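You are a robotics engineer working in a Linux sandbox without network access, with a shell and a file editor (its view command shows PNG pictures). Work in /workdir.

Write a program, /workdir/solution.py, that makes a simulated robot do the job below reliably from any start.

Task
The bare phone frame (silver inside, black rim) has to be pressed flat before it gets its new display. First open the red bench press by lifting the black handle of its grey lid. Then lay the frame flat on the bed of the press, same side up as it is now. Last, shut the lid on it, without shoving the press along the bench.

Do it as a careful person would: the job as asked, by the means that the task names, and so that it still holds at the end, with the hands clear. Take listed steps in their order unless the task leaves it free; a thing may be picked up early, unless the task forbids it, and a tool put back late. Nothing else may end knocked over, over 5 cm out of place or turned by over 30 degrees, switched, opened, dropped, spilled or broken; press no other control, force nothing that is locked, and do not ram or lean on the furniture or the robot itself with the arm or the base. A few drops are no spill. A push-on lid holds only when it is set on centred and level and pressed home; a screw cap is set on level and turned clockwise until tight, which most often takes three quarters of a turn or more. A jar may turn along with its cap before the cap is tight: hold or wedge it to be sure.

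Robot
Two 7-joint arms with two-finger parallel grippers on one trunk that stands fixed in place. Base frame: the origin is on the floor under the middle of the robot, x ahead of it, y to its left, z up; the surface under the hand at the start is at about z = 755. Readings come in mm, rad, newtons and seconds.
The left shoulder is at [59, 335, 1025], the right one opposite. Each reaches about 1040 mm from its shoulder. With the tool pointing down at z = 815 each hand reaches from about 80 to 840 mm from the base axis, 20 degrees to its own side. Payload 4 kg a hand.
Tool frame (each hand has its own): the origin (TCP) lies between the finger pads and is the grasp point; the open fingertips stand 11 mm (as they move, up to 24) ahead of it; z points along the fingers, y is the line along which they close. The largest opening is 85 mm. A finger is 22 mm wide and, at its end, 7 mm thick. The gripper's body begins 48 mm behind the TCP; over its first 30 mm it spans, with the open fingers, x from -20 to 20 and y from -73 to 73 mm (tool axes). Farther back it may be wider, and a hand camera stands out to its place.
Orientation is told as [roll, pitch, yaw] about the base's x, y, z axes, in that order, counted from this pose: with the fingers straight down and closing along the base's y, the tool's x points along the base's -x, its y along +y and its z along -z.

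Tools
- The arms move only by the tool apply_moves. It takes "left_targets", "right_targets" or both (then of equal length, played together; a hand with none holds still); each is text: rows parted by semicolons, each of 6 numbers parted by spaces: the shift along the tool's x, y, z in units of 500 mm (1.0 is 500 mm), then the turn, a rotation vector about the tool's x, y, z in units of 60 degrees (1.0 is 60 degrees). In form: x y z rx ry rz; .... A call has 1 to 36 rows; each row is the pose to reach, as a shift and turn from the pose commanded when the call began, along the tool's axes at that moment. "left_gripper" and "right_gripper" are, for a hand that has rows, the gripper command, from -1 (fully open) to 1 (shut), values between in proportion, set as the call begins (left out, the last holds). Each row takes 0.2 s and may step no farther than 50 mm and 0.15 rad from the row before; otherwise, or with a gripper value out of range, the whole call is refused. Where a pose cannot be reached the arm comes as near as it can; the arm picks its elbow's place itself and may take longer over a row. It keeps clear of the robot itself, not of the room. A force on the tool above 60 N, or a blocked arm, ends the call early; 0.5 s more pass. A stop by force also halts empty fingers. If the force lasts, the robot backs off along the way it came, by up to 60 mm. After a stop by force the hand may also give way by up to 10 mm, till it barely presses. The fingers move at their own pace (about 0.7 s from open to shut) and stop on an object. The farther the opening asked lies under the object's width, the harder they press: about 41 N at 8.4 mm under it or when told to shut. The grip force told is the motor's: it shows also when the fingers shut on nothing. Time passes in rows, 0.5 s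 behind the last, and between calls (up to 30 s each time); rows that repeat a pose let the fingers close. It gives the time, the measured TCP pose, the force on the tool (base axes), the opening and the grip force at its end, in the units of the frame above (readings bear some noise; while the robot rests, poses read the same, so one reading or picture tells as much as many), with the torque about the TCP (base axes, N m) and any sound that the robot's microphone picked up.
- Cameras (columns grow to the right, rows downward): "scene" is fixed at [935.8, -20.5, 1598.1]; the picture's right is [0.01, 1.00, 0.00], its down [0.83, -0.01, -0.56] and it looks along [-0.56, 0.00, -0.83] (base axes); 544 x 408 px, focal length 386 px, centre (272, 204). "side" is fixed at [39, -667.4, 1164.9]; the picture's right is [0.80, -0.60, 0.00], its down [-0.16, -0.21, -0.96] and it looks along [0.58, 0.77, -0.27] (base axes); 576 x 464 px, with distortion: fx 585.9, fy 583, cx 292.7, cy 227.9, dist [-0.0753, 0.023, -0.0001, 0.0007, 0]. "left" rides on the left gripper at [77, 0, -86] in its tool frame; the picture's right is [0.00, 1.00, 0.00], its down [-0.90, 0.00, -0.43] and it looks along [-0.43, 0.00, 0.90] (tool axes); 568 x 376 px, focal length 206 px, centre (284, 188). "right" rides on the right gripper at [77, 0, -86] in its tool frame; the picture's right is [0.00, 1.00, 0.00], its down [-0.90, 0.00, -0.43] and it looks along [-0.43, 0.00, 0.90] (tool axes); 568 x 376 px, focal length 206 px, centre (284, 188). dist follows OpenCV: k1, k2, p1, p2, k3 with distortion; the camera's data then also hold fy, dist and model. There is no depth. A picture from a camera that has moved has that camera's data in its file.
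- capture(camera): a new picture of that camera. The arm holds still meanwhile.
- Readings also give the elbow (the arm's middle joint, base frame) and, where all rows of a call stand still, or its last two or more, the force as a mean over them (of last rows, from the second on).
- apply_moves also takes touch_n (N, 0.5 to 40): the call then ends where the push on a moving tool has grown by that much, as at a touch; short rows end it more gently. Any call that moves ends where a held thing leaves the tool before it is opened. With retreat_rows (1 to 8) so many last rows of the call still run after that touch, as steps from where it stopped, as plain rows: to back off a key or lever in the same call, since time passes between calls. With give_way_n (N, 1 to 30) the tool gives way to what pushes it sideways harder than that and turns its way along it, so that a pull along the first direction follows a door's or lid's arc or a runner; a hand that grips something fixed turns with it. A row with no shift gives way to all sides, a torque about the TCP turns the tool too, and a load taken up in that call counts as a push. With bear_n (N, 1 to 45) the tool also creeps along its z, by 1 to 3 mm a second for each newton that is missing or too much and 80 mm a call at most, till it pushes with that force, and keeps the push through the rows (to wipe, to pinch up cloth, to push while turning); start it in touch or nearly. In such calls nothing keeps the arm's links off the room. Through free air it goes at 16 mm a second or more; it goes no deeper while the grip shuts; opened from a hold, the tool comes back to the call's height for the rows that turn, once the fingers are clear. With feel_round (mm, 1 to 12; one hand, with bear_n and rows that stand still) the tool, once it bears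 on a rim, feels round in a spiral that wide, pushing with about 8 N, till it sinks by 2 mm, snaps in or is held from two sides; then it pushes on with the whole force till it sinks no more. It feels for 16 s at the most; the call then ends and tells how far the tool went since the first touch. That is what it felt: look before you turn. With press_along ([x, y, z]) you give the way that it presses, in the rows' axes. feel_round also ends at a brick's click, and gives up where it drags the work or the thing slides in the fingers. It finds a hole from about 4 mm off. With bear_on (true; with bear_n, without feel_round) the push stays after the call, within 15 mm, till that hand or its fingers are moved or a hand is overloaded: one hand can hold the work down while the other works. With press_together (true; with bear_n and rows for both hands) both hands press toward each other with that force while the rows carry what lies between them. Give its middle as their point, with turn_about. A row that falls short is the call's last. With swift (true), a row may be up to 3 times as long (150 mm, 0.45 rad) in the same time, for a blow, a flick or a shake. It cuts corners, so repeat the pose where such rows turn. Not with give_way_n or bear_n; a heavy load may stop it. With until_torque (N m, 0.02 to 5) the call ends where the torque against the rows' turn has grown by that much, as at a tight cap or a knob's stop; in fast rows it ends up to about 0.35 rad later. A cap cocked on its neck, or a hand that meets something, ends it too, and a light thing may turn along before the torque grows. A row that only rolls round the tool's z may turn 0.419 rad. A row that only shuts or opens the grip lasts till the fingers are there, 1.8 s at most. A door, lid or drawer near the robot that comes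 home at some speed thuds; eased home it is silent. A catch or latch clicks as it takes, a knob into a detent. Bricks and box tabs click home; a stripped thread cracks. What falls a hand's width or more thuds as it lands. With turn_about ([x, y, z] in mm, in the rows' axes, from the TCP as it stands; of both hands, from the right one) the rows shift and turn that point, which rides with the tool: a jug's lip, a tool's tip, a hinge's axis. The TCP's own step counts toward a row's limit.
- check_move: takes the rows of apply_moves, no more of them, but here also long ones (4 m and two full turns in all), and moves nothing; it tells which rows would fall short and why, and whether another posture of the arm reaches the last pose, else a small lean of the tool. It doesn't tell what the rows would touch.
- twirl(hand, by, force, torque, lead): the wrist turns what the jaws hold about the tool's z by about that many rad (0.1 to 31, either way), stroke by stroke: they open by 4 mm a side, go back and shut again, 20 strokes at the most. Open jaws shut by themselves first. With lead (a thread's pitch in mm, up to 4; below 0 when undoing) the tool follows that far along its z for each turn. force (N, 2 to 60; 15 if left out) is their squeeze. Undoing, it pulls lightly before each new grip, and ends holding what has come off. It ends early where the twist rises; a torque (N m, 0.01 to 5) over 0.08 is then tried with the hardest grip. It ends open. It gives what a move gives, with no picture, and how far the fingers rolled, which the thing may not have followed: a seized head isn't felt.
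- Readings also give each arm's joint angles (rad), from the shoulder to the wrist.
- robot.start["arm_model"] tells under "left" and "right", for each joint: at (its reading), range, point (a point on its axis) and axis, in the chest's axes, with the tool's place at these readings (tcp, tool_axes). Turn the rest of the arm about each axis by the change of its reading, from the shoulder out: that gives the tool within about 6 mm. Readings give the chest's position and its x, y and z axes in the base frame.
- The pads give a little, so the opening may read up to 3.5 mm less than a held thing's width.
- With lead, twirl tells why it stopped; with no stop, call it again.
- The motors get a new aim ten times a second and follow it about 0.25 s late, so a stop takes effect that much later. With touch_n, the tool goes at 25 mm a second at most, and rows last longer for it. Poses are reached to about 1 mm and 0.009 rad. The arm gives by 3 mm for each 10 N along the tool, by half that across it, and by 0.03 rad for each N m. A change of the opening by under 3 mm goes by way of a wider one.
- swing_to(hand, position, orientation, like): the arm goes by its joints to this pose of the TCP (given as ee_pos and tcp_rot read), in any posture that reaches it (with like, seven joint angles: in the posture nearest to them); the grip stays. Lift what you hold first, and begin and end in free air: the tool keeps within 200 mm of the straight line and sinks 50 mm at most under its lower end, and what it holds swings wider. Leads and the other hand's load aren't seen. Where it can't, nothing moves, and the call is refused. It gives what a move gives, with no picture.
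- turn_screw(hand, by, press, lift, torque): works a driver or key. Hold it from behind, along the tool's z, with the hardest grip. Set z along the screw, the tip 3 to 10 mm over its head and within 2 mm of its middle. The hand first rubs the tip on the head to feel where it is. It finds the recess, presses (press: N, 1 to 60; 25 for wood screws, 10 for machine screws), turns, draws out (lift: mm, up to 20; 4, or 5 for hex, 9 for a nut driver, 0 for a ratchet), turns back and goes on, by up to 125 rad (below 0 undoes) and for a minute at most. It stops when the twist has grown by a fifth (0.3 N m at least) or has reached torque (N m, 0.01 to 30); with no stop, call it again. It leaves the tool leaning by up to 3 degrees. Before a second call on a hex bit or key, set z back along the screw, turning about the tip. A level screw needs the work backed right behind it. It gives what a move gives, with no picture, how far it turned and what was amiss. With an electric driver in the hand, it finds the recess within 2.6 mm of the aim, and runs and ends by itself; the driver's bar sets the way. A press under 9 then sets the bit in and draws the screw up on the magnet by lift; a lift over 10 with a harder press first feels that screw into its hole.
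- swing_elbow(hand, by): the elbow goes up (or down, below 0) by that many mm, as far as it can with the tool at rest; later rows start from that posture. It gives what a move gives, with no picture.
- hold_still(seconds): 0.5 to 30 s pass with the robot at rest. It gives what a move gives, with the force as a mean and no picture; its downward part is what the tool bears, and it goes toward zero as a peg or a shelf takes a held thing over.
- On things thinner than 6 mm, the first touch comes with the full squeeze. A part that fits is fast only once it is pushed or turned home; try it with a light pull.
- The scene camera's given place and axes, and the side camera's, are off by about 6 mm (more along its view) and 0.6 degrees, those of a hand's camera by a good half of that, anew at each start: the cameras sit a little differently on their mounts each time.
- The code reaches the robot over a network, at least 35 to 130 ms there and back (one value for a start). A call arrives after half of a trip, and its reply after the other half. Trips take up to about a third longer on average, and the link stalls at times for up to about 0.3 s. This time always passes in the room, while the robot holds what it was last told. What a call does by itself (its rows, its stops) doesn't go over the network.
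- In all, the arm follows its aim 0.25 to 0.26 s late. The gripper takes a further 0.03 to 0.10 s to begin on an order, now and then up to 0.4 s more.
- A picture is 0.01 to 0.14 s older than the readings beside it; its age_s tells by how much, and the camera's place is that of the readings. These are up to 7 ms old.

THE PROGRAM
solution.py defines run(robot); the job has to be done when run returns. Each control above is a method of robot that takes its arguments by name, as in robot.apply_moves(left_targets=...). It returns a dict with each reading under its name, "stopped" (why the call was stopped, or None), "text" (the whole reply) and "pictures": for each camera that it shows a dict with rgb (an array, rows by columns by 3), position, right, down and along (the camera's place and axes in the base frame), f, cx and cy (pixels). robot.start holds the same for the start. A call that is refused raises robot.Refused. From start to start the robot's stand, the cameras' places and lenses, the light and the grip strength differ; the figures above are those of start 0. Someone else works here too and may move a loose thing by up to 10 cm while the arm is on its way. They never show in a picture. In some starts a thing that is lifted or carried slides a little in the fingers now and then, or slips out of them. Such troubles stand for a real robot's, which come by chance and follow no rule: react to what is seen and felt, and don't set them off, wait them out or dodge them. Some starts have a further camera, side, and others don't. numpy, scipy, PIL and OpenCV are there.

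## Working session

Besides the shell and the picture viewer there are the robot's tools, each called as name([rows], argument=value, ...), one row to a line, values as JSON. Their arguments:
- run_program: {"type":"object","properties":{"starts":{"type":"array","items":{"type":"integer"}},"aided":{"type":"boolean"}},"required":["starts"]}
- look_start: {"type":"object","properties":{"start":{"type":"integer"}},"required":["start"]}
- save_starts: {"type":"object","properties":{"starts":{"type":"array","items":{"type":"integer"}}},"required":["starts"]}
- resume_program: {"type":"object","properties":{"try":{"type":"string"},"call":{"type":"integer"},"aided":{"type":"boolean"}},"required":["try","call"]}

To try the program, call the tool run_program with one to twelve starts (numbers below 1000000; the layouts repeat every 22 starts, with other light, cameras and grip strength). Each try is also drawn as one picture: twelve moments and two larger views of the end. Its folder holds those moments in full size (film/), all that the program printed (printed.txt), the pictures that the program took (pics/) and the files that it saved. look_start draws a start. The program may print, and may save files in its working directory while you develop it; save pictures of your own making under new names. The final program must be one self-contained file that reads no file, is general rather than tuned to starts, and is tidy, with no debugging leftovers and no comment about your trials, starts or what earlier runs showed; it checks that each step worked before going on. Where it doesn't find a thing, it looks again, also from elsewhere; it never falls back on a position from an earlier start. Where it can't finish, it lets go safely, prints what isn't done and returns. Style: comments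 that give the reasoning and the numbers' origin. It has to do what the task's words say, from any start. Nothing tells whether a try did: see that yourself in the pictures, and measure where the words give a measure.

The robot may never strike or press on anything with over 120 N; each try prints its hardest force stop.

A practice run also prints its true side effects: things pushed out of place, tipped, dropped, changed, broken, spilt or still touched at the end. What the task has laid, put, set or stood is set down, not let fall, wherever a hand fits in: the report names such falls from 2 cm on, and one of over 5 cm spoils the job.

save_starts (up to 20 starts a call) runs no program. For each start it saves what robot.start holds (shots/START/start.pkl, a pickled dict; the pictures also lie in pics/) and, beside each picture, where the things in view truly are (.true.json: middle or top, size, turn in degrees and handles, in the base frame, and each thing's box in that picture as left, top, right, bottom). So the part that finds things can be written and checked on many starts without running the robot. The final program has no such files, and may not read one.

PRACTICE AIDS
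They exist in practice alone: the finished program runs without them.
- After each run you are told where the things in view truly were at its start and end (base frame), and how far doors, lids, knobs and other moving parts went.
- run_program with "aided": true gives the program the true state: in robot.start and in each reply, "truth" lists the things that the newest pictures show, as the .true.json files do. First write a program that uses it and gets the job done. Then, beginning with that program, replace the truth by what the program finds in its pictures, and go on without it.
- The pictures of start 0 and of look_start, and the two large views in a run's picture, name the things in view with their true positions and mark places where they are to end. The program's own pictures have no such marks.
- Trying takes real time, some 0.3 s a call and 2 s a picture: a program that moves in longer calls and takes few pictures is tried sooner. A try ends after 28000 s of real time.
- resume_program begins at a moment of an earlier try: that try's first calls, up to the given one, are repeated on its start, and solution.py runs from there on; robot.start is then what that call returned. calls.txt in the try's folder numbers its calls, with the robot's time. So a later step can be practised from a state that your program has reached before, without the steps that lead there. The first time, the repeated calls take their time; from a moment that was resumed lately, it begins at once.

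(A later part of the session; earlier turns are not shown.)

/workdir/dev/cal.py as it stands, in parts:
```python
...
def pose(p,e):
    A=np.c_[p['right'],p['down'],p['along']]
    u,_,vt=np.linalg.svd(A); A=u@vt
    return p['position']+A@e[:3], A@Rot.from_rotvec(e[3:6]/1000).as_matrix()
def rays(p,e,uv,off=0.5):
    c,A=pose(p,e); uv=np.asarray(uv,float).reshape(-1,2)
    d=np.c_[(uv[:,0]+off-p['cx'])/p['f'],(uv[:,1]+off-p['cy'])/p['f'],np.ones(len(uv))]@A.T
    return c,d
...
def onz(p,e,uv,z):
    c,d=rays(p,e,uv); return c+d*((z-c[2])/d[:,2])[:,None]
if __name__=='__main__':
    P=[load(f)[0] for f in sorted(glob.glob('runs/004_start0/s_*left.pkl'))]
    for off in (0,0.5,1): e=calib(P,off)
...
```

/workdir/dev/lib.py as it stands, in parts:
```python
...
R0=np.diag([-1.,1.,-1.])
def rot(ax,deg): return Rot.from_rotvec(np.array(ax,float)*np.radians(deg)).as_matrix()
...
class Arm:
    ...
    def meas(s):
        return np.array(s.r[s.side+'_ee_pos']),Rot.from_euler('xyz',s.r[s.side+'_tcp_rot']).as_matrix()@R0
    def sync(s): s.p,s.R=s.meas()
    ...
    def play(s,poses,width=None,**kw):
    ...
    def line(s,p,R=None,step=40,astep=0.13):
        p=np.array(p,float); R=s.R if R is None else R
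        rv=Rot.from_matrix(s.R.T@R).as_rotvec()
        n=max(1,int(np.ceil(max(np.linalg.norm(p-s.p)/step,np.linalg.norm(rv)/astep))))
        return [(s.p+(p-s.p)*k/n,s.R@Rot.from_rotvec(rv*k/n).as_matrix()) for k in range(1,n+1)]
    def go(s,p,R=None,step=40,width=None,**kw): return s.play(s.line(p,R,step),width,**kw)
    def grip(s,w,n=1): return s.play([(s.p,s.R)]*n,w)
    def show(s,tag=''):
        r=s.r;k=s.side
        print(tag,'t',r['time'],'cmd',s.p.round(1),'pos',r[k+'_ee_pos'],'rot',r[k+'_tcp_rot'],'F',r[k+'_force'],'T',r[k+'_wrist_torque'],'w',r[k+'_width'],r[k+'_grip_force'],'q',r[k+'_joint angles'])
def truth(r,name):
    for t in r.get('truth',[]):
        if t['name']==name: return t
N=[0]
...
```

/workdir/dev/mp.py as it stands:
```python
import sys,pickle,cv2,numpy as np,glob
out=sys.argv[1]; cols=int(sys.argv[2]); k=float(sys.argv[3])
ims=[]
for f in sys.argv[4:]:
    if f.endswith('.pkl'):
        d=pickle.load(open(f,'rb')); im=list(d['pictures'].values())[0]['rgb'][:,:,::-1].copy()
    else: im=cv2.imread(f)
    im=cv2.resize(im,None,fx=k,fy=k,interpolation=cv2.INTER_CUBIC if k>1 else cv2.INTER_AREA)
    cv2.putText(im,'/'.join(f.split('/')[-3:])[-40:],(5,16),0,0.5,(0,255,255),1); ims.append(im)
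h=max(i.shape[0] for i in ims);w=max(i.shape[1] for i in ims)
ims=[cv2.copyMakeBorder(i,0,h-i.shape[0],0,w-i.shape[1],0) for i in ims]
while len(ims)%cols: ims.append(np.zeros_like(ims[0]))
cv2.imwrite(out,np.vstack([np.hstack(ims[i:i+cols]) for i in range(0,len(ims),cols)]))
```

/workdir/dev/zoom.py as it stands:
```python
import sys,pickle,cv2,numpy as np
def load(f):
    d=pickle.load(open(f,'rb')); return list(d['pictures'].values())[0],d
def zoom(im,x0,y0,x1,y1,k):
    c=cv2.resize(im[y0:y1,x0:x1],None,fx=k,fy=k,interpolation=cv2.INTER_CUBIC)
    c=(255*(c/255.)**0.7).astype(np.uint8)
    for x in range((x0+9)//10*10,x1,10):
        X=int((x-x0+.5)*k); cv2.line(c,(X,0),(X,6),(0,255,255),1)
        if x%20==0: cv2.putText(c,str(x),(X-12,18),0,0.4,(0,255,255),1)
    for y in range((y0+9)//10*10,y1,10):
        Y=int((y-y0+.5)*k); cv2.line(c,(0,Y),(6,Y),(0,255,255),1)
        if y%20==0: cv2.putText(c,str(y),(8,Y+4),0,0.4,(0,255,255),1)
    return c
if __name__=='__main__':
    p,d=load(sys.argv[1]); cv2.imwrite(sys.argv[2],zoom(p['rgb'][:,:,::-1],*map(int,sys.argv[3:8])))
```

```bash
cd /workdir; cat > dev/cal3.py <<'E'
import sys; sys.path.insert(0,'dev')
from cal import *
np.set_printoptions(suppress=True,precision=1)
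P=[load(f)[0] for f in sorted(glob.glob('runs/004_start0/s_*left.pkl'))]
px=lambda x,y,x0,y0,k:(x/k+x0-.5,y/k+y0-.5)
piv=np.array([467,10,792.]); e=np.zeros(6)
def onlid(p,uv,ang,w):
    R=Rot.from_rotvec([0,np.radians(ang),0]).as_matrix()
    c,d=rays(p,e,uv); c=R.T@(c-piv); d=d@R
    return c+d*((w-c[2])/d[:,2])[:,None]
print('lid top',onlid(P[2],[px(*q,200,50,6) for q in[(132,168),(297,166),(722,170),(712,318),(310,321),(316,417),(700,418),(344,878),(349,940),(667,930),(661,1022),(228,1035)]],-4,6))
print('posts',onz(P[2],e,[px(*q,200,50,6) for q in[(103,86),(195,86),(200,148),(108,148),(215,1080),(282,1080)]],799)-piv)
print('base',onz(P[2],e,[px(*q,200,50,6) for q in[(747,98),(679,1022)]],772)-piv)
print('bed',onz(P[7],e,[px(*q,50,0,5) for q in[(935,423),(1260,423),(1288,1090),(835,1087)]],774)-piv)
print('base',onz(P[7],e,[px(*q,50,0,5) for q in[(925,405),(1279,407),(1320,1138)]],772)-piv)
for w in (-2,-4,-6): print('lid under',w,onlid(P[7],[px(*q,50,0,5) for q in[(100,730),(192,545),(260,432),(675,995),(785,1045)]],110,w))
for w in (-8,-10,-12): print('pads',w,onlid(P[7],[px(*q,50,0,5) for q in[(345,708),(385,630),(680,890),(425,522),(710,738),(606,88),(808,342)]],110,w))
# ortho view of the frame
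p=P[1]; c,A=pose(p,e); k=6
xs=np.arange(-50,50,1/k); ys=np.arange(-90,90,1/k)
G=np.stack(np.broadcast_arrays(745+xs[:,None],20.4+ys[None],798.),-1)
q=(G-c)@A; u=p['f']*q[...,0]/q[...,2]+p['cx']-.5; v=p['f']*q[...,1]/q[...,2]+p['cy']-.5
o=cv2.remap(p['rgb'][:,:,::-1],u.astype('f4'),v.astype('f4'),cv2.INTER_CUBIC); o=(255*(o/255.)**0.7).astype('u1')
for y in range(-80,90,10): cv2.line(o,((y+90)*k,0),((y+90)*k,8),(0,255,255)); cv2.putText(o,str(y),((y+90)*k-10,22),0,.4,(0,255,255))
for x in range(-40,50,10): cv2.line(o,(0,(x+50)*k),(8,(x+50)*k),(0,255,255)); cv2.putText(o,str(x),(10,(x+50)*k+4),0,.4,(0,255,255))
cv2.imwrite('m1.png',o)
E
python3 dev/cal3.py
```

```text
lid top [[  6.5 -88.1   6. ]
 [-20.6 -88.6   6. ]
 [-92.5 -88.4   6. ]
 [-92.5 -65.1   6. ]
 [-21.2 -64.6   6. ]
 [-21.3 -48.5   6. ]
 [-91.6 -48.    6. ]
 [-21.4  45.5   6. ]
 [-21.7  60.8   6. ]
 [-92.   60.8   6. ]
 [-92.   85.3   6. ]
 [  6.7  84.5   6. ]]
posts [[  9.2 -99.8   7. ]
 [ -5.7 -99.8   7. ]
 [ -5.6 -91.    7. ]
 [  9.5 -91.    7. ]
 [ 10.2  96.6   7. ]
 [ -5.2  96.5   7. ]]
base [[ -99.3 -100.8  -20. ]
 [ -99.7   98.6  -20. ]]
bed [[ -7.8 -91.5 -18. ]
 [-93.5 -91.7 -18. ]
 [-93.1  89.1 -18. ]
 [ -6.4  88.9 -18. ]]
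base [[  -3.8 -100.9  -20. ]
 [ -99.  -100.3  -20. ]
 [ -98.9   97.9  -20. ]]
lid under -2 [[-97.2  85.9  -2. ]
 [-97.5  62.8  -2. ]
 [-96.9  45.4  -2. ]
 [-24.4  86.2  -2. ]
 [  1.4  86.3  -2. ]]
lid under -4 [[-97.9  86.8  -4. ]
 [-98.2  64.1  -4. ]
 [-97.6  47.   -4. ]
 [-26.3  87.2  -4. ]
 [ -0.9  87.2  -4. ]]
lid under -6 [[-98.6  87.8  -6. ]
 [-98.9  65.4  -6. ]
 [-98.2  48.6  -6. ]
 [-28.1  88.1  -6. ]
 [ -3.1  88.1  -6. ]]
pads -8 [[-82.3  74.3  -8. ]
 [-81.5  62.7  -8. ]
 [-33.2  73.2  -8. ]
 [-81.9  46.2  -8. ]
 [-34.   45.9  -8. ]
 [-81.3 -47.8  -8. ]
 [-32.  -52.1  -8. ]]
pads -10 [[-83.2  75.5 -10. ]
 [-82.5  64.1 -10. ]
 [-35.   74.4 -10. ]
 [-82.9  47.9 -10. ]
 [-35.8  47.6 -10. ]
 [-82.3 -44.6 -10. ]
 [-33.8 -48.8 -10. ]]
pads -12 [[-84.2  76.6 -12. ]
 [-83.5  65.5 -12. ]
 [-36.8  75.6 -12. ]
 [-83.8  49.6 -12. ]
 [-37.5  49.3 -12. ]
 [-83.2 -41.3 -12. ]
 [-35.6 -45.5 -12. ]]
```

View /workdir/m1.png

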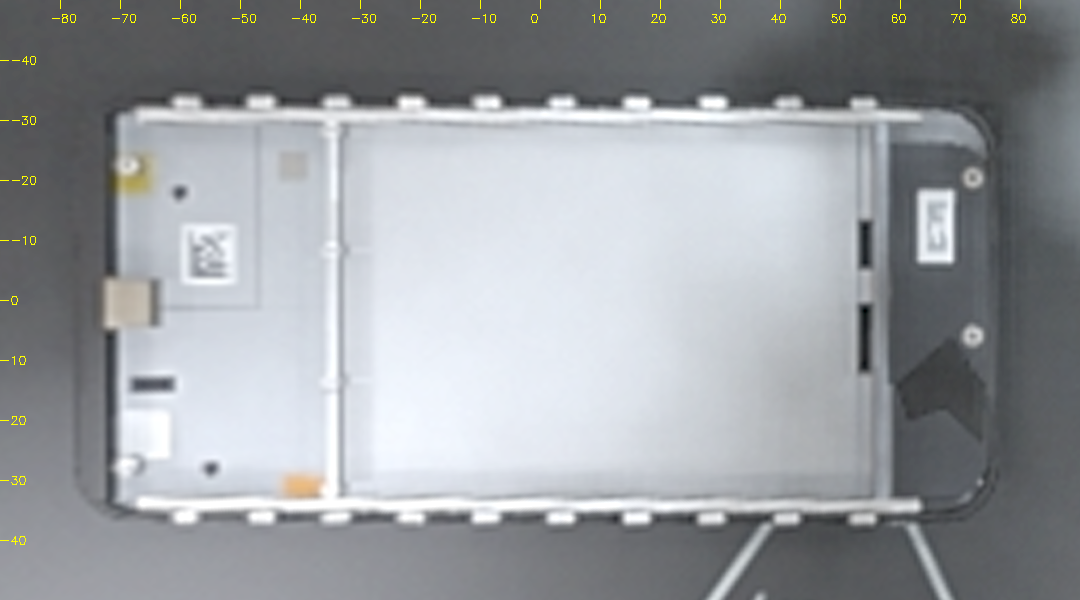

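```bash
cd /workdir; cat >> dev/lib.py <<'E'
def tip(w): return 11+np.sqrt(57.5**2-(w/2-5.5)**2)-44
def snap(robot,cam,tag):
    r=robot.capture(camera=cam)
    pickle.dump({k:(dict((c,dict(p)) for c,p in v.items()) if k=='pictures' else v) for k,v in dict(r).items()},open('s_%02d_%s_%s.pkl'%(N[0],tag,cam),'wb')); N[0]+=1
    f=truth(r,'phone frame'); l=truth(r,'press lid')
    print('   snap',tag,f and (f['centre'],f['yaw'],f['tilt']),l and (l['pivot'],l['now']))
    return r
E
cat > dev/e2.py <<'E'
def run(robot):
    L=Arm(robot,'left')
    lid=truth(robot.start,'press lid')
    piv=np.array(lid['pivot']); h=np.array(lid['handles'][0]); bed=piv+[-53,0,-18]
    D=rot(Z,90)@R0
    L.go(bed+[10,0,150],rot(Y,-10)@R0); snap(robot,'left','c0')
    L.go(bed+[0,40,140],D); snap(robot,'left','c1')
    L.go(bed+[0,80,110],rot(X,-40)@D); snap(robot,'left','c2')
    def pose(a):
        p=piv+rot(Y,a+4)@(h-piv)
        R=rot(Y,-35+(a+4)*55/114)@D
        return p-R[:,2]*8,R
    p,R=pose(-4)
    L.go(p-R[:,2]*60,R,width=35); L.show('pre'); snap(robot,'left','c3')
    L.go(p,R,step=10); L.show('at')
    L.grip(8.5,4); L.show('gripped')
    for a in range(15,111,19):
        L.play([pose(b) for b in np.linspace(a-19,a,6)[1:]]); L.show('a=%d'%a)
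    L.grip(28,3); L.show('released')
    L.go(L.p-L.R[:,2]*30); L.show('back')
    L.go([piv[0]-20,piv[1]+60,960],rot(X,-20)@D,width=85); snap(robot,'left','open')
    r=snap(robot,'scene','fr'); fc=np.array(truth(r,'phone frame')['centre'])
    T=rot(X,-35)@D
    def at(pt,w,R=T): return np.array(pt)-tip(w)*R[:,2]+11*R[:,0]
    L.go(fc+[-60,80,130],T); snap(robot,'left','f0')
    L.go(fc+[0,30,60],T,width=80); r=snap(robot,'left','f1'); fc=np.array(truth(r,'phone frame')['centre'])
    g=fc-[0,0,3]
    L.go(at(g+[0,0,12],80),step=20); L.show('above'); snap(robot,'left','f2')
    L.go(at(g+[0,0,-4],80),step=2,touch_n=3); L.show('touch'); print(L.r['text'][-600:]); print('expected',at(g,80))
    L.go(L.meas()[0]-(tip(68)-tip(80))*T[:,2]+[0,0,0.8]); L.show('backed')
    L.grip(0,1); L.show('grip'); snap(robot,'left','g0')
    L.go(L.p+[0,0,20],step=10); L.show('lift'); snap(robot,'left','g1')
    off=L.p-at(g+[0,0,20],68); print('off',off)
    L.go(at([g[0]-80,g[1],905],68),step=30); L.go(at([bed[0]-40,bed[1],905],68),step=30); L.show('over'); snap(robot,'left','g2')
    L.go(at(bed+[-22,0,12],68),step=20); L.show('low'); snap(robot,'left','g3'); snap(robot,'side','g3')
    L.go(at(bed+[-22,0,-5],68),step=2,touch_n=3); L.show('touch'); print('expected',at(bed,68))
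    L.grip(77,3); L.show('open'); snap(robot,'side','g4')
    L.go(L.p+[0,0,15],step=10); L.go(L.p+[-10,30,50],step=30); snap(robot,'left','p0')
    L.grip(0,1)
    q=bed+[-22-35-7-8,0,1.5]
    L.go(q+[0,0,30]-24*D[:,2],D); L.go(q-24*D[:,2],step=10); L.show('push0'); snap(robot,'side','p1')
    L.go(bed+[-35-7,0,1.5]-24*D[:,2],step=4); L.show('push1'); snap(robot,'left','p2')
    L.go(L.p+[-8,0,10]); L.go(bed+[-30,60,110],rot(X,-30)@D,width=85); snap(robot,'left','p3')
    p,R=pose(110)
    L.go([piv[0],piv[1],950],D,width=28); L.go(p-R[:,2]*30,R); L.go(p,R,step=10); L.show('at'); snap(robot,'left','h0')
    L.grip(8.5,4); L.show('gripped')
    for a in range(89,4,-21):
        L.play([pose(b) for b in np.linspace(a+21,a,6)[1:]]); L.show('a=%d'%a)
    L.play([pose(b) for b in np.linspace(4,-4,9)],touch_n=6); L.show('shut'); print(L.r['text'][-600:])
    L.grip(30,3); L.go(L.p-L.R[:,2]*50); L.go(bed+[0,80,110],rot(X,-40)@D,width=85); snap(robot,'left','e0'); snap(robot,'side','e1')
E
cat dev/lib.py dev/e2.py > solution.py
```

```text
(no output)
```

run_program(starts=[0], aided=true)

```text
start 0: the program ran to its end; ended at 87 s after 70 calls; force stops 0; side effects: none; picture: runs/005_start0/film.png
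truly, at the start (base frame, mm): press lid middle [420.0, 10.0, 790.0], turned to -4.0 degrees (shut 0.0, open 110.0); phone frame middle [745.0, 20.0, 795.0], turned 90.0 degrees; press bed top [414.0, 10.0, 774.0], turned 90.0 degrees; bonding press middle [413.0, 10.0, 777.0], turned -90.0 degrees; steel tweezers middle [573.0, 110.0, 763.0], turned 86.0 degrees; tweezer arm middle [576.0, 99.0, 763.0], turned to -0.0 degrees (shut 0.0, open 4.0); blue glue brush middle [555.0, -19.0, 763.0], turned 92.0 degrees; glue tin middle [575.0, -235.0, 769.0], turned -90.0 degrees; steel screw dish middle [577.0, -150.0, 768.0], turned 90.0 degrees; spray head middle [801.0, -205.0, 884.0], turned 128.0 degrees; spray trigger middle [815.0, -222.0, 952.0], turned to -0.0 degrees (shut 0.0, open 22.0)
truly, at the end (base frame, mm): press lid middle [420.0, 10.0, 790.0], turned to -4.0 degrees (shut 0.0, open 110.0); phone frame middle [691.0, 16.0, 795.0], turned 90.0 degrees; press bed top [414.0, 10.0, 774.0], turned 90.0 degrees; bonding press middle [413.0, 10.0, 777.0], turned -90.0 degrees; steel tweezers middle [573.0, 110.0, 763.0], turned 86.0 degrees; tweezer arm middle [576.0, 99.0, 763.0], turned to -0.0 degrees (shut 0.0, open 4.0); blue glue brush middle [555.0, -19.0, 763.0], turned 92.0 degrees; steel screw dish middle [577.0, -150.0, 768.0], turned 90.0 degrees; laptop lid middle [779.0, 67.0, 788.0], turned to -0.0 degrees (shut 0.0, open 130.0); glue tin middle [575.0, -235.0, 769.0], turned -90.0 degrees; grey laptop middle [779.0, 67.0, 772.0], turned 85.0 degrees; spray head middle [801.0, -205.0, 884.0], turned 128.0 degrees; small black battery middle [717.0, -150.0, 762.0], turned 82.0 degrees; plain paper sheet middle [808.0, 163.0, 761.0];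 spray trigger middle [815.0, -222.0, 952.0], turned to -0.0 degrees (shut 0.0, open 22.0); tape roll middle [712.0, -205.0, 770.0], turned 90.0 degrees
truly, parts that move: press lid turns from 0 (shut) to 110 (open) degrees: -4 at the start, -4 to 110 on the way, -4 at the end; tweezer arm turns from 0 (shut) to 4 (open) degrees: -0 at the start, -0 to -0 on the way, -0 at the end; spray trigger turns from 0 (shut) to 22 (open) degrees: -0 at the start, -0 to -0 on the way, -0 at the end; laptop lid turns from 0 (shut) to 130 (open) degrees: -0 at the start, -0 to -0 on the way, -0 at the end
.661, 0.927]
   snap p2 ([691.0, 16.0, 795.0], 90.0, 0) ([467.0, 10.0, 792.0], 110.0)
   snap p3 ([691.0, 16.0, 795.0], 90.0, 0) ([467.0, 10.0, 792.0], 110.0)
at t 67.6 cmd [533.1  10.  863.2] pos [533.1, 9.8, 862.9] rot [0.351, -0.002, 1.571] F [0.8, -0.1, -0.4] T [0.01, 0.01, 0.01] w 27.9 0.0 q [0.527, 1.028, 0.068, 0.827, -0.216, 1.602, 1.115]
   snap h0 ([691.0, 16.0, 795.0], 90.0, 0) ([467.0, 10.0, 792.0], 110.0)
gripped t 69.5 cmd [533.1  10.  863.2] pos [531.5, 9.8, 863.7] rot [0.352, 0.0, 1.566] F [-3.8, 1.8, 2.0] T [-0.04, 0.03, -0.14] w 9.8 5.2 q [0.527, 1.025, 0.066, 0.833, -0.216, 1.602, 1.119]
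a=89 t 71.2 cmd [504.7  10.  882.1] pos [504.4, 10.0, 881.8] rot [0.167, 0.003, 1.573] F [-0.3, -0.5, 0.3] T [0.0, -0.01, -0.18] w 9.8 6.4 q [0.63, 0.805, 0.122, 1.194, -0.183, 1.295, 1.094]
a=68 t 72.8 cmd [471.4  10.  889.8] pos [469.5, 9.9, 888.9] rot [-0.006, -0.002, 1.567] F [-1.7, 3.0, -1.1] T [0.05, -0.04, -0.09] w 9.8 5.4 q [0.759, 0.639, 0.159, 1.487, -0.105, 1.023, 0.998]
a=47 t 74.4 cmd [437.6  10.  885.3] pos [435.5, 10.0, 883.9] rot [-0.176, 0.0, 1.565] F [-2.9, 0.0, -4.9] T [0.08, 0.01, -0.08] w 9.8 5.2 q [0.935, 0.527, 0.225, 1.742, 0.009, 0.752, 0.824]
a=26 t 76.0 cmd [407.4  10.  869.2] pos [405.9, 9.9, 867.4] rot [-0.359, -0.005, 1.567] F [-3.1, -0.8, -6.1] T [0.05, 0.02, -0.11] w 9.5 4.9 q [1.22, 0.501, 0.398, 1.963, 0.195, 0.49, 0.524]
a=5 t 77.6 cmd [385.   10.  843.6] pos [384.8, 10.0, 842.2] rot [-0.536, 0.0, 1.567] F [-2.5, 1.3, -6.6] T [0.12, 0.07, -0.12] w 9.5 5.3 q [1.588, 0.614, 0.7, 2.142, 0.333, 0.23, 0.22]
shut t 80.7 cmd [378.4  10.  830.6] pos [377.7, 9.8, 829.7] rot [-0.614, -0.005, 1.567] F [0.3, 0.1, -3.6] T [0.0, 0.0, -0.09] w 9.5 5.1 q [1.712, 0.705, 0.785, 2.194, 0.545, 0.141, -0.084]
0.0, -0.09]
left_width: 9.5
left_grip_force: 5.1
left_joint angles: [1.712, 0.705, 0.785, 2.194, 0.545, 0.141, -0.084]
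left_elbow: [30.1, 55.3, 1342.8]
right_ee_pos: [420.4, -186.4, 1115.4]
right_tcp_rot: [0.0, 0.0, 0.0]
right_force: [-0.3, -0.8, 0.6]
right_wrist_torque: [-0.02, -0.01, 0.01]
right_width: 85.1
right_grip_force: 0.0
right_joint angles: [-0.374, 0.323, -1.056, 1.415, 0.279, 1.562, 2.48]
right_elbow: [174.6, -385.1, 1425.8]
left joints allow a turn about the tool's z of: [3.84, 0.0]
chest position: [0.1, -0.1, 1024.9]
chest axes: [[1.0, 0.0, 0.0], [0.0, 1.0, 0.0], [0.0, 0.0, 1.0]]
   snap e0 ([691.0, 16.0, 795.0], 90.0, 0) ([467.0, 10.0, 792.0], -4.0)
   snap e1 ([691.0, 16.0, 795.0], 90.0, 0) ([467.0, 10.0, 792.0], -4.0)
```

```bash
cd /workdir; grep -v '^right\|^chest\|^left_' runs/005_start0/printed.txt | sed 's/ q \[.*//' | head -60
```

```text
   snap c0 ([745.0, 20.0, 795.0], 90.0, 0) ([467.0, 10.0, 792.0], -4.0)
   snap c1 ([745.0, 20.0, 795.0], 90.0, 0) ([467.0, 10.0, 792.0], -4.0)
   snap c2 ([745.0, 20.0, 795.0], 90.0, 0) ([467.0, 10.0, 792.0], -4.0)
pre t 10.6 cmd [344.   10.  879.7] pos [343.1, 9.8, 880.6] rot [-0.609, 0.0, 1.572] F [-0.5, -1.2, -0.5] T [0.03, -0.05, 0.03] w 34.8 0.0
   snap c3 ([745.0, 20.0, 795.0], 90.0, 0) ([467.0, 10.0, 792.0], -4.0)
at t 13.4 cmd [378.4  10.  830.6] pos [377.6, 10.9, 830.2] rot [-0.609, -0.004, 1.573] F [0.1, 0.3, 0.1] T [0.0, 0.02, 0.0] w 34.8 0.1
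gripped t 15.2 cmd [378.4  10.  830.6] pos [377.4, 10.8, 830.3] rot [-0.608, -0.003, 1.571] F [0.7, 0.2, -0.4] T [0.03, -0.01, -0.06] w 9.7 4.4
a=15 t 16.9 cmd [394.5  10.  856.8] pos [390.3, 10.9, 854.7] rot [-0.449, -0.004, 1.564] F [-7.7, -0.6, -2.7] T [0.04, 0.11, -0.07] w 9.7 4.6
STOP stopped in row 5 (left hand): the held thing left the tool; the commanded pose is now the measured one []
a=34 t 18.5 cmd [403.3  10.9 869.6] pos [403.3, 10.9, 869.6] rot [-0.313, -0.007, 1.559] F [-5.6, -0.1, -2.4] T [0.0, 0.06, 0.0] w 9.7 4.5
a=53 t 20.1 cmd [447.   10.  887.8] pos [448.3, 10.2, 891.1] rot [-0.134, 0.005, 1.569] F [-5.3, 2.1, 2.2] T [0.02, 0.05, -0.15] w 10.0 5.1
a=72 t 21.7 cmd [478.   10.  889.2] pos [480.7, 10.2, 892.1] rot [0.023, 0.0, 1.567] F [-2.8, -1.2, 1.1] T [-0.07, 0.05, -0.08] w 10.0 5.1
a=91 t 23.3 cmd [507.7  10.  880.7] pos [510.9, 10.5, 883.0] rot [0.178, 0.007, 1.573] F [0.5, -0.7, -0.1] T [-0.04, 0.01, -0.15] w 10.0 5.3
a=110 t 24.9 cmd [533.1  10.  863.2] pos [533.1, 10.3, 868.0] rot [0.346, 0.004, 1.566] F [-6.3, -0.4, 5.5] T [-0.02, 0.09, -0.11] w 10.0 5.4
released t 26.7 cmd [533.1  10.  863.2] pos [533.0, 10.3, 868.0] rot [0.348, 0.005, 1.562] F [0.1, -0.5, 0.2] T [0.03, -0.02, -0.01] w 27.5 0.1
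back t 27.6 cmd [543.4  10.  891.4] pos [545.4, 10.6, 894.0] rot [0.344, -0.001, 1.573] F [-0.6, -0.2, 0.0] T [0.01, 0.0, 0.01] w 27.5 0.0
   snap open ([745.0, 20.0, 795.0], 90.0, 0) ([467.0, 10.0, 792.0], 110.0)
   snap fr ([745.0, 20.0, 795.0], 90.0, 0) ([467.0, 10.0, 792.0], 110.0)
   snap f0 ([745.0, 20.0, 795.0], 90.0, 0) ([467.0, 10.0, 792.0], 110.0)
   snap f1 ([745.0, 20.0, 795.0], 90.0, 0) ([467.0, 10.0, 792.0], 110.0)
above t 34.4 cmd [745.   18.4 821. ] pos [748.3, 17.9, 825.3] rot [-0.009, 0.613, 1.567] F [-0.8, 0.0, -0.6] T [-0.02, 0.0, -0.02] w 80.0 0.1
   snap f2 ([745.0, 20.0, 795.0], 90.0, 0) ([467.0, 10.0, 792.0], 110.0)
touch t 36.8 cmd [745.   18.4 805. ] pos [748.3, 18.9, 808.9] rot [-0.007, 0.613, 1.569] F [-0.4, -0.1, 0.6] T [-0.01, 0.02, -0.02] w 80.0 0.0
0.02]
left joints allow a turn about the tool's z of: [1.571, -4.712]
expected [745.          18.44582119 808.95831738]
backed t 37.5 cmd [748.3  21.2 812.9] pos [751.2, 22.5, 816.9] rot [-0.007, 0.611, 1.569] F [-0.2, 0.2, -1.6] T [-0.03, 0.0, -0.01] w 80.0 0.0
grip t 39.4 cmd [748.3  21.2 812.9] pos [752.1, 22.6, 821.0] rot [-0.017, 0.616, 1.566] F [0.1, 0.4, 5.1] T [-0.03, -0.02, -0.01] w 1.5 33.9
   snap g0 ([718.0, 18.0, 795.0], 89.0, 0) ([467.0, 10.0, 792.0], 110.0)
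lift t 40.5 cmd [748.3  21.2 832.9] pos [750.3, 23.0, 836.3] rot [-0.011, 0.613, 1.568] F [0.6, 0.3, -0.9] T [0.01, -0.03, 0.01] w 1.5 33.1
   snap g1 ([717.0, 18.0, 805.0], 90.0, 9) ([467.0, 10.0, 792.0], 110.0)
off [3.3        0.45417881 0.74168262]
STOP stopped in row 5 (left hand): the held thing left the tool; the commanded pose is now the measured one []
over t 45.3 cmd [374.   10.7 925.2] pos [372.7, 9.0, 924.3] rot [-0.014, 0.612, 1.567] F [0.9, 0.1, -0.4] T [-0.01, -0.01, -0.04] w 0.3 32.4
   snap g2 ([691.0, 16.0, 795.0], 90.0, 0) ([467.0, 10.0, 792.0], 110.0)
low t 47.5 cmd [392.   10.7 806.2] pos [392.3, 9.4, 806.6] rot [-0.011, 0.614, 1.567] F [-1.1, 0.6, -0.7] T [0.01, -0.01, -0.02] w 0.3 31.9
   snap g3 ([691.0, 16.0, 795.0], 90.0, 0) ([467.0, 10.0, 792.0], 110.0)
   snap g3 ([691.0, 16.0, 795.0], 90.0, 0) ([467.0, 10.0, 792.0], 110.0)
STOP stopped in row 5 (left hand): the force on the tool changed by as much as was asked; the commanded pose now lies on the row's line, as far along as the tool got []
touch t 49.3 cmd [392.8  10.4 801. ] pos [392.8, 10.4, 801.0] rot [-0.012, 0.613, 1.567] F [0.6, 0.0, 0.9] T [0.05, 0.01, -0.06] w 0.3 32.2
expected [414.          10.70569167 794.18574691]
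open t 51.3 cmd [392.8  10.4 801. ] pos [392.4, 9.9, 800.9] rot [-0.011, 0.613, 1.567] F [0.7, -0.8, -0.1] T [-0.02, -0.01, 0.02] w 76.9 0.1
   snap g4 ([691.0, 16.0, 795.0], 90.0, 0) ([467.0, 10.0, 792.0], 110.0)
   snap p0 ([691.0, 16.0, 795.0], 90.0, 0) ([467.0, 10.0, 792.0], 110.0)
push0 t 58.1 cmd [342.   10.  799.5] pos [341.2, 10.0, 799.4] rot [0.002, 0.0, 1.574] F [0.5, 0.0, -0.8] T [0.0, -0.03, 0.02] w 0.1 33.1
   snap p1 ([691.0, 16.0, 795.0], 90.0, 0) ([467.0, 10.0, 792.0], 110.0)
push1 t 60.4 cmd [372.   10.  799.5] pos [371.6, 9.5, 799.2] rot [0.002, 0.0, 1.574] F [0.0, 0.1, -0.2] T [0.0, 0.01, -0.01] w 0.1 33.2
   snap p2 ([691.0, 16.0, 795.0], 90.0, 0) ([467.0, 10.0, 792.0], 110.0)
   snap p3 ([691.0, 16.0, 795.0], 90.0, 0) ([467.0, 10.0, 792.0], 110.0)
at t 67.6 cmd [533.1  10.  863.2] pos [533.1, 9.8, 862.9] rot [0.351, -0.002, 1.571] F [0.8, -0.1, -0.4] T [0.01, 0.01, 0.01] w 27.9 0.0
   snap h0 ([691.0, 16.0, 795.0], 90.0, 0) ([467.0, 10.0, 792.0], 110.0)
gripped t 69.5 cmd [533.1  10.  863.2] pos [531.5, 9.8, 863.7] rot [0.352, 0.0, 1.566] F [-3.8, 1.8, 2.0] T [-0.04, 0.03, -0.14] w 9.8 5.2
a=89 t 71.2 cmd [504.7  10.  882.1] pos [504.4, 10.0, 881.8] rot [0.167, 0.003, 1.573] F [-0.3, -0.5, 0.3] T [0.0, -0.01, -0.18] w 9.8 6.4
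a=68 t 72.8 cmd [471.4  10.  889.8] pos [469.5, 9.9, 888.9] rot [-0.006, -0.002, 1.567] F [-1.7, 3.0, -1.1] T [0.05, -0.04, -0.09] w 9.8 5.4
a=47 t 74.4 cmd [437.6  10.  885.3] pos [435.5, 10.0, 883.9] rot [-0.176, 0.0, 1.565] F [-2.9, 0.0, -4.9] T [0.08, 0.01, -0.08] w 9.8 5.2
a=26 t 76.0 cmd [407.4  10.  869.2] pos [405.9, 9.9, 867.4] rot [-0.359, -0.005, 1.567] F [-3.1, -0.8, -6.1] T [0.05, 0.02, -0.11] w 9.5 4.9
a=5 t 77.6 cmd [385.   10.  843.6] pos [384.8, 10.0, 842.2] rot [-0.536, 0.0, 1.567] F [-2.5, 1.3, -6.6] T [0.12, 0.07, -0.12] w 9.5 5.3
shut t 80.7 cmd [378.4  10.  830.6] pos [377.7, 9.8, 829.7] rot [-0.614, -0.005, 1.567] F [0.3, 0.1, -3.6] T [0.0, 0.0, -0.09] w 9.5 5.1
0.0, -0.09]
left joints allow a turn about the tool's z of: [3.84, 0.0]
```

```bash
cd /workdir; python3 - <<'E'
s=open('dev/lib.py').read()
s=s.replace("""    def go(s,p,R=None,step=40,width=None,**kw): return s.play(s.line(p,R,step),width,**kw)
""","""    def go(s,p,R=None,step=40,width=None,**kw):
        R=s.R if R is None else R
        s.sync()
        return s.play(s.line(p,R,step),width,**kw)
""")
open('dev/lib.py','w').write(s)
s=open('dev/e2.py').read()
s=s.replace("-35+(a+4)*55/114","-20+(a+4)*40/114").replace("L.grip(8.5,4)","L.grip(7.2,4)")
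s=s.replace("at(g+[0,0,-4],80)","at(g+[0,0,-8],80)")
s+="""    L.grip(0,1)
    q=bed+[-46-7-10,30,-8]
    L.go(q+[0,0,120]-24*D[:,2],D); L.go(q-24*D[:,2])
    for k in range(7):
        L.play([(L.p+[3,0,0],L.R)]*2); L.show('shove')
    snap(robot,'side','e2'); L.go(L.p+[-20,0,0]);L.go(L.p+[0,0,100])
"""
open('dev/e2.py','w').write(s)
E
cat dev/lib.py dev/e2.py > solution.py
```

```text
(no output)
```

run_program(starts=[0], aided=true)

```text
start 0: the program ran to its end; ended at 97 s after 83 calls; force stops 1, the hardest at 60 N; side effects: none; picture: runs/006_start0/film.png
truly, at the start (base frame, mm): press lid middle [420.0, 10.0, 790.0], turned to -4.0 degrees (shut 0.0, open 110.0); phone frame middle [745.0, 20.0, 795.0], turned 90.0 degrees; press bed top [414.0, 10.0, 774.0], turned 90.0 degrees; bonding press middle [413.0, 10.0, 777.0], turned -90.0 degrees; steel tweezers middle [573.0, 110.0, 763.0], turned 86.0 degrees; tweezer arm middle [576.0, 99.0, 763.0], turned to -0.0 degrees (shut 0.0, open 4.0); blue glue brush middle [555.0, -19.0, 763.0], turned 92.0 degrees; glue tin middle [575.0, -235.0, 769.0], turned -90.0 degrees; steel screw dish middle [577.0, -150.0, 768.0], turned 90.0 degrees; spray head middle [801.0, -205.0, 884.0], turned 128.0 degrees; spray trigger middle [815.0, -222.0, 952.0], turned to -0.0 degrees (shut 0.0, open 22.0)
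truly, at the end (base frame, mm): press lid middle [421.0, 10.0, 793.0], turned to -0.3 degrees (shut 0.0, open 110.0); phone frame middle [415.0, 10.0, 778.0], turned 90.0 degrees; press bed top [416.0, 10.0, 774.0], turned 89.0 degrees; bonding press middle [415.0, 10.0, 777.0], turned -91.0 degrees; blue glue brush middle [555.0, -19.0, 763.0], turned 92.0 degrees; steel tweezers middle [573.0, 110.0, 763.0], turned 86.0 degrees; tweezer arm middle [576.0, 99.0, 763.0], turned to -0.0 degrees (shut 0.0, open 4.0); steel screw dish middle [577.0, -150.0, 768.0], turned 90.0 degrees; glue tin middle [575.0, -235.0, 769.0], turned -90.0 degrees; spray head middle [801.0, -205.0, 884.0], turned 128.0 degrees; small black battery middle [717.0, -150.0, 762.0], turned 82.0 degrees; laptop lid middle [779.0, 67.0, 788.0], turned to -0.0 degrees (shut 0.0, open 130.0); spray trigger middle [815.0, -222.0, 952.0], turned to -0.0 degrees (shut 0.0, open 22.0); grey laptop middle [779.0, 67.0, 771.0], turned 85.0 degrees; tape roll middle [712.0, -205.0, 770.0], turned 90.0 degrees
truly, parts that move: press lid turns from 0 (shut) to 110 (open) degrees: -4 at the start, -4 to 110 on the way, -0.3 at the end; tweezer arm turns from 0 (shut) to 4 (open) degrees: -0 at the start, -0 to -0 on the way, -0 at the end; spray trigger turns from 0 (shut) to 22 (open) degrees: -0 at the start, -0 to -0 on the way, -0 at the end; laptop lid turns from 0 (shut) to 130 (open) degrees: -0 at the start, -0 to -0 on the way, -0 at the end
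81.8, 10.1, 837.0] rot [-0.33, 0.004, 1.566] F [3.3, -1.0, -5.2] T [0.08, -0.06, -0.07] w 9.6 13.1 q [1.059, 0.522, 0.136, 2.021, 0.469, 0.445, 0.216]
, 1115.4]
right_tcp_rot: [0.0, 0.0, 0.0]
right_force: [0.2, 0.1, -0.2]
right_wrist_torque: [0.03, 0.01, 0.0]
right_width: 85.1
right_grip_force: 0.0
right_joint angles: [-0.374, 0.323, -1.056, 1.415, 0.279, 1.562, 2.48]
right_elbow: [177.5, -384.5, 1426.2]
left joints allow a turn about the tool's z of: [3.491, -3.665]
chest position: [0.2, -0.1, 1024.9]
chest axes: [[1.0, 0.0, -0.0001], [0.0, 1.0, 0.0], [0.0001, 0.0, 1.0]]
heard: thud
stopped in row 9 (left hand): the force on the tool changed by as much as was asked; the commanded pose now lies on the row's line, as far along as the tool got
   snap e0 ([413.0, 10.0, 778.0], 90.0, 0) ([467.0, 10.0, 792.0], -0.3)
   snap e1 ([413.0, 10.0, 778.0], 90.0, 0) ([467.0, 10.0, 792.0], -0.3)
STOP stopped in row 4 (left hand): the force on the tool passed its limit at 60 N (the readings are from after the stop); the commanded pose is now the measured one []
shove t 88.8 cmd [354.2  37.2 806.3] pos [351.3, 37.3, 806.5] rot [-0.047, 0.017, 1.557] F [-6.3, 1.2, 5.9] T [-0.06, -0.32, -0.06] w 0.2 0.2 q [0.6, 0.595, -0.279, 1.986, 0.337, 0.56, 0.469]
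shove t 89.8 cmd [357.2  37.2 806.3] pos [351.7, 37.4, 806.5] rot [-0.047, 0.018, 1.555] F [-10.8, 1.6, 7.0] T [-0.13, -0.49, -0.01] w 0.2 0.1 q [0.6, 0.595, -0.279, 1.984, 0.339, 0.56, 0.471]
shove t 90.8 cmd [360.2  37.2 806.3] pos [351.6, 37.4, 806.1] rot [-0.049, 0.018, 1.552] F [-16.7, 2.2, 6.3] T [-0.16, -0.62, -0.04] w 0.2 0.1 q [0.602, 0.595, -0.278, 1.986, 0.34, 0.559, 0.471]
shove t 91.8 cmd [363.2  37.2 806.3] pos [351.7, 37.4, 806.1] rot [-0.051, 0.016, 1.55] F [-22.4, 4.6, 8.6] T [-0.2, -0.83, -0.03] w 0.2 0.1 q [0.604, 0.595, -0.278, 1.986, 0.342, 0.559, 0.471]
shove t 92.8 cmd [366.2  37.2 806.3] pos [351.9, 37.5, 806.0] rot [-0.054, 0.016, 1.546] F [-26.8, 2.2, 9.6] T [-0.16, -0.97, -0.11] w 0.2 0.0 q [0.606, 0.595, -0.274, 1.988, 0.347, 0.555, 0.469]
shove t 93.8 cmd [369.2  37.2 806.3] pos [352.8, 37.7, 806.5] rot [-0.056, 0.015, 1.544] F [-29.5, 3.5, 12.4] T [-0.18, -1.05, -0.17] w 0.2 0.0 q [0.606, 0.593, -0.274, 1.986, 0.347, 0.557, 0.471]
shove t 94.8 cmd [372.2  37.2 806.3] pos [355.2, 38.2, 807.3] rot [-0.059, 0.014, 1.541] F [-32.0, 4.1, 14.9] T [-0.08, -1.19, -0.23] w 0.2 0.1 q [0.604, 0.593, -0.272, 1.983, 0.351, 0.559, 0.475]
   snap e2 ([415.0, 10.0, 778.0], 90.0, 0) ([469.0, 10.0, 792.0], -0.3)
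```

```bash
cd /workdir; grep -v '^right\|^chest\|^left_' runs/006_start0/printed.txt | sed 's/ q \[.*//' | cut -c1-200
```

```text
   snap c0 ([745.0, 20.0, 795.0], 90.0, 0) ([467.0, 10.0, 792.0], -4.0)
   snap c1 ([745.0, 20.0, 795.0], 90.0, 0) ([467.0, 10.0, 792.0], -4.0)
   snap c2 ([745.0, 20.0, 795.0], 90.0, 0) ([467.0, 10.0, 792.0], -4.0)
pre t 9.8 cmd [359.7  10.  887.9] pos [359.8, 10.3, 888.8] rot [-0.344, 0.004, 1.571] F [-0.2, -1.0, -0.5] T [0.02, -0.02, 0.02] w 34.8 0.0
   snap c3 ([745.0, 20.0, 795.0], 90.0, 0) ([467.0, 10.0, 792.0], -4.0)
at t 11.9 cmd [380.3  10.  831.5] pos [380.9, 10.1, 830.8] rot [-0.351, 0.0, 1.571] F [0.3, -0.1, 1.1] T [0.0, 0.01, 0.01] w 34.8 0.0
gripped t 13.5 cmd [380.3  10.  831.5] pos [379.6, 9.9, 830.7] rot [-0.351, 0.0, 1.569] F [-2.1, 0.0, 0.3] T [0.05, 0.01, -0.08] w 9.6 11.8
a=15 t 15.1 cmd [396.1  10.  857.4] pos [392.8, 10.1, 855.1] rot [-0.229, 0.0, 1.562] F [-6.0, -2.2, -4.1] T [0.0, 0.05, 0.01] w 9.6 11.5
a=34 t 16.7 cmd [419.6  10.  876.9] pos [414.8, 9.9, 876.4] rot [-0.108, -0.003, 1.564] F [-9.3, 1.8, 2.0] T [-0.08, 0.17, -0.14] w 9.6 11.7
a=53 t 18.3 cmd [448.1  10.  887.9] pos [446.9, 10.0, 890.5] rot [0.005, 0.004, 1.56] F [-6.1, 1.1, 4.2] T [-0.04, 0.12, -0.21] w 9.6 11.7
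a=72 t 19.9 cmd [478.7  10.  889.2] pos [479.2, 9.7, 891.4] rot [0.115, 0.007, 1.562] F [-2.7, -0.5, 4.6] T [-0.12, 0.09, -0.28] w 9.9 11.3
a=91 t 21.6 cmd [508.   10.  880.7] pos [510.0, 9.7, 881.3] rot [0.234, 0.003, 1.565] F [0.8, 1.5, 1.8] T [-0.19, 0.06, -0.24] w 9.9 12.0
a=110 t 23.2 cmd [533.1  10.  863.2] pos [532.0, 9.8, 864.9] rot [0.353, 0.002, 1.562] F [-2.6, 0.7, 2.9] T [-0.1, 0.09, -0.25] w 9.9 11.4
released t 25.0 cmd [533.1  10.  863.2] pos [532.0, 9.8, 865.0] rot [0.354, 0.005, 1.565] F [-0.2, 0.0, 0.8] T [0.0, -0.02, 0.01] w 28.5 0.1
back t 25.8 cmd [543.4  10.  891.4] pos [544.2, 10.4, 890.1] rot [0.346, -0.003, 1.576] F [0.7, -0.1, 1.0] T [0.02, 0.05, 0.02] w 28.5 0.1
   snap open ([745.0, 20.0, 795.0], 90.0, 0) ([467.0, 10.0, 792.0], 110.0)
   snap fr ([745.0, 20.0, 795.0], 90.0, 0) ([467.0, 10.0, 792.0], 110.0)
   snap f0 ([745.0, 20.0, 795.0], 90.0, 0) ([467.0, 10.0, 792.0], 110.0)
   snap f1 ([745.0, 20.0, 795.0], 90.0, 0) ([467.0, 10.0, 792.0], 110.0)
above t 32.8 cmd [745.   18.4 821. ] pos [746.1, 19.7, 820.3] rot [0.0, 0.606, 1.571] F [-0.5, 0.6, 0.0] T [-0.02, 0.0, -0.01] w 79.8 0.1
   snap f2 ([745.0, 20.0, 795.0], 90.0, 0) ([467.0, 10.0, 792.0], 110.0)
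STOP stopped in row 9 (left hand): the force on the tool changed by as much as was asked; the commanded pose now lies on the row's line, as far along as the tool got []
touch t 35.4 cmd [745.   19.7 808.7] pos [745.0, 19.7, 808.7] rot [0.0, 0.606, 1.571] F [-0.4, -0.7, 0.6] T [0.03, 0.03, 0.0] w 80.5 0.3
: [420.4, -186.4, 1115.5]
left joints allow a turn about the tool's z of: [1.745, -4.712]
stopped in row 9 (left hand): the force on the tool changed by as much as was asked; the commanded pose now lies on the row's line, as far along as the tool got
expected [745.          18.44582119 808.95831738]
backed t 36.2 cmd [745.   22.  812.7] pos [745.0, 22.8, 811.6] rot [0.0, 0.606, 1.571] F [0.0, 0.1, -0.2] T [0.0, 0.02, -0.01] w 80.2 0.1
grip t 37.7 cmd [745.   22.  812.7] pos [744.7, 22.6, 812.1] rot [0.0, 0.609, 1.571] F [0.0, 0.8, 0.0] T [-0.03, 0.01, 0.01] w 70.4 40.3
   snap g0 ([745.0, 20.0, 795.0], 90.0, 0) ([467.0, 10.0, 792.0], 110.0)
lift t 39.0 cmd [745.   22.  832.7] pos [744.3, 21.8, 832.2] rot [-0.002, 0.609, 1.569] F [-0.1, -0.8, -0.4] T [-0.02, 0.0, -0.01] w 70.4 40.6
   snap g1 ([744.0, 19.0, 815.0], 90.0, 0) ([467.0, 10.0, 792.0], 110.0)
off [0.         1.25417881 0.54168262]
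over t 43.4 cmd [374.   10.7 925.2] pos [373.1, 10.8, 927.0] rot [0.003, 0.604, 1.576] F [-0.1, 0.3, -0.6] T [-0.02, 0.02, 0.02] w 70.4 40.2
   snap g2 ([373.0, 9.0, 910.0], 90.0, 0) ([467.0, 10.0, 792.0], 110.0)
low t 45.5 cmd [392.   10.7 806.2] pos [393.4, 10.4, 806.2] rot [0.0, 0.609, 1.567] F [0.2, -0.1, -0.2] T [0.02, -0.03, -0.01] w 70.4 40.2
   snap g3 ([394.0, 8.0, 789.0], 90.0, 0) ([467.0, 10.0, 792.0], 110.0)
   snap g3 ([394.0, 8.0, 789.0], 90.0, 0) ([467.0, 10.0, 792.0], 110.0)
STOP stopped in row 8 (left hand): the force on the tool changed by as much as was asked; the commanded pose now lies on the row's line, as far along as the tool got []
touch t 47.8 cmd [392.6  11.3 795.1] pos [392.6, 11.3, 795.1] rot [0.0, 0.611, 1.567] F [0.5, 1.0, -0.1] T [0.01, -0.02, 0.0] w 70.4 40.3
expected [414.          10.70569167 794.18574691]
open t 49.2 cmd [392.6  11.3 795.1] pos [392.8, 12.4, 795.3] rot [0.0, 0.611, 1.567] F [1.2, 0.3, -1.4] T [0.0, -0.02, -0.01] w 77.5 0.0
   snap g4 ([393.0, 10.0, 778.0], 90.0, 0) ([467.0, 10.0, 792.0], 110.0)
   snap p0 ([393.0, 10.0, 778.0], 90.0, 0) ([467.0, 10.0, 792.0], 110.0)
push0 t 56.0 cmd [342.   10.  799.5] pos [342.6, 10.8, 799.7] rot [0.002, -0.002, 1.573] F [0.3, 0.2, 0.1] T [-0.01, -0.02, 0.02] w 0.0 32.2
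   snap p1 ([393.0, 10.0, 778.0], 90.0, 0) ([467.0, 10.0, 792.0], 110.0)
push1 t 58.4 cmd [372.   10.  799.5] pos [371.9, 9.8, 799.0] rot [0.002, -0.002, 1.573] F [1.5, 0.2, 1.0] T [0.01, 0.02, -0.02] w 0.0 32.8
   snap p2 ([413.0, 10.0, 778.0], 90.0, 0) ([467.0, 10.0, 792.0], 110.0)
   snap p3 ([413.0, 10.0, 778.0], 90.0, 0) ([467.0, 10.0, 792.0], 110.0)
at t 65.3 cmd [533.1  10.  863.2] pos [532.5, 10.1, 862.8] rot [0.353, -0.002, 1.571] F [-0.3, -0.4, 0.2] T [-0.02, 0.01, 0.03] w 28.1 0.0
   snap h0 ([413.0, 10.0, 778.0], 90.0, 0) ([467.0, 10.0, 792.0], 110.0)
gripped t 67.1 cmd [533.1  10.  863.2] pos [531.5, 9.8, 863.3] rot [0.354, 0.002, 1.562] F [-2.4, 1.7, 1.8] T [-0.04, -0.03, -0.27] w 9.7 13.2
a=89 t 68.7 cmd [505.1  10.  882. ] pos [504.5, 10.1, 881.6] rot [0.225, 0.005, 1.56] F [1.3, -3.0, 0.4] T [0.03, -0.05, -0.29] w 9.7 13.0
a=68 t 70.3 cmd [472.2  10.  889.7] pos [469.7, 10.0, 889.1] rot [0.098, 0.0, 1.566] F [-3.2, 0.2, -1.9] T [0.03, 0.0, -0.31] w 10.2 13.3
a=47 t 71.9 cmd [438.7  10.  885.4] pos [436.3, 10.1, 884.1] rot [-0.032, -0.002, 1.562] F [-0.9, -2.5, -6.4] T [0.0, -0.01, -0.26] w 9.6 12.9
a=26 t 73.5 cmd [408.9  10.  869.6] pos [407.8, 10.1, 868.9] rot [-0.156, -0.005, 1.566] F [-2.5, 0.1, -6.4] T [0.1, 0.0, -0.24] w 9.6 13.1
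a=5 t 75.2 cmd [386.7  10.  844.4] pos [386.4, 10.2, 844.9] rot [-0.286, 0.0, 1.567] F [-1.2, -1.3, -7.4] T [0.08, -0.03, -0.14] w 9.6 13.7
STOP stopped in row 9 (left hand): the force on the tool changed by as much as was asked; the commanded pose now lies on the row's line, as far along as the tool got []
shut t 77.5 cmd [381.8  10.1 837. ] pos [381.8, 10.1, 837.0] rot [-0.33, 0.004, 1.566] F [3.3, -1.0, -5.2] T [0.08, -0.06, -0.07] w 9.6 13.1
, 1115.4]
left joints allow a turn about the tool's z of: [3.491, -3.665]
heard: thud
stopped in row 9 (left hand): the force on the tool changed by as much as was asked; the commanded pose now lies on the row's line, as far along as the tool got
   snap e0 ([413.0, 10.0, 778.0], 90.0, 0) ([467.0, 10.0, 792.0], -0.3)
   snap e1 ([413.0, 10.0, 778.0], 90.0, 0) ([467.0, 10.0, 792.0], -0.3)
STOP stopped in row 4 (left hand): the force on the tool passed its limit at 60 N (the readings are from after the stop); the commanded pose is now the measured one []
shove t 88.8 cmd [354.2  37.2 806.3] pos [351.3, 37.3, 806.5] rot [-0.047, 0.017, 1.557] F [-6.3, 1.2, 5.9] T [-0.06, -0.32, -0.06] w 0.2 0.2
shove t 89.8 cmd [357.2  37.2 806.3] pos [351.7, 37.4, 806.5] rot [-0.047, 0.018, 1.555] F [-10.8, 1.6, 7.0] T [-0.13, -0.49, -0.01] w 0.2 0.1
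shove t 90.8 cmd [360.2  37.2 806.3] pos [351.6, 37.4, 806.1] rot [-0.049, 0.018, 1.552] F [-16.7, 2.2, 6.3] T [-0.16, -0.62, -0.04] w 0.2 0.1
shove t 91.8 cmd [363.2  37.2 806.3] pos [351.7, 37.4, 806.1] rot [-0.051, 0.016, 1.55] F [-22.4, 4.6, 8.6] T [-0.2, -0.83, -0.03] w 0.2 0.1
shove t 92.8 cmd [366.2  37.2 806.3] pos [351.9, 37.5, 806.0] rot [-0.054, 0.016, 1.546] F [-26.8, 2.2, 9.6] T [-0.16, -0.97, -0.11] w 0.2 0.0
shove t 93.8 cmd [369.2  37.2 806.3] pos [352.8, 37.7, 806.5] rot [-0.056, 0.015, 1.544] F [-29.5, 3.5, 12.4] T [-0.18, -1.05, -0.17] w 0.2 0.0
shove t 94.8 cmd [372.2  37.2 806.3] pos [355.2, 38.2, 807.3] rot [-0.059, 0.014, 1.541] F [-32.0, 4.1, 14.9] T [-0.08, -1.19, -0.23] w 0.2 0.1
   snap e2 ([415.0, 10.0, 778.0], 90.0, 0) ([469.0, 10.0, 792.0], -0.3)
```

```bash
cd /workdir; R=runs/006_start0; python3 dev/mp.py m1.png 3 1 $R/s_*_c[012]_* $R/s_*_open_* $R/s_*_f[12]_* $R/s_*_g[123]_left* $R/s_*_p[03]_* $R/s_*_e0*
```

```text
(no output)
```

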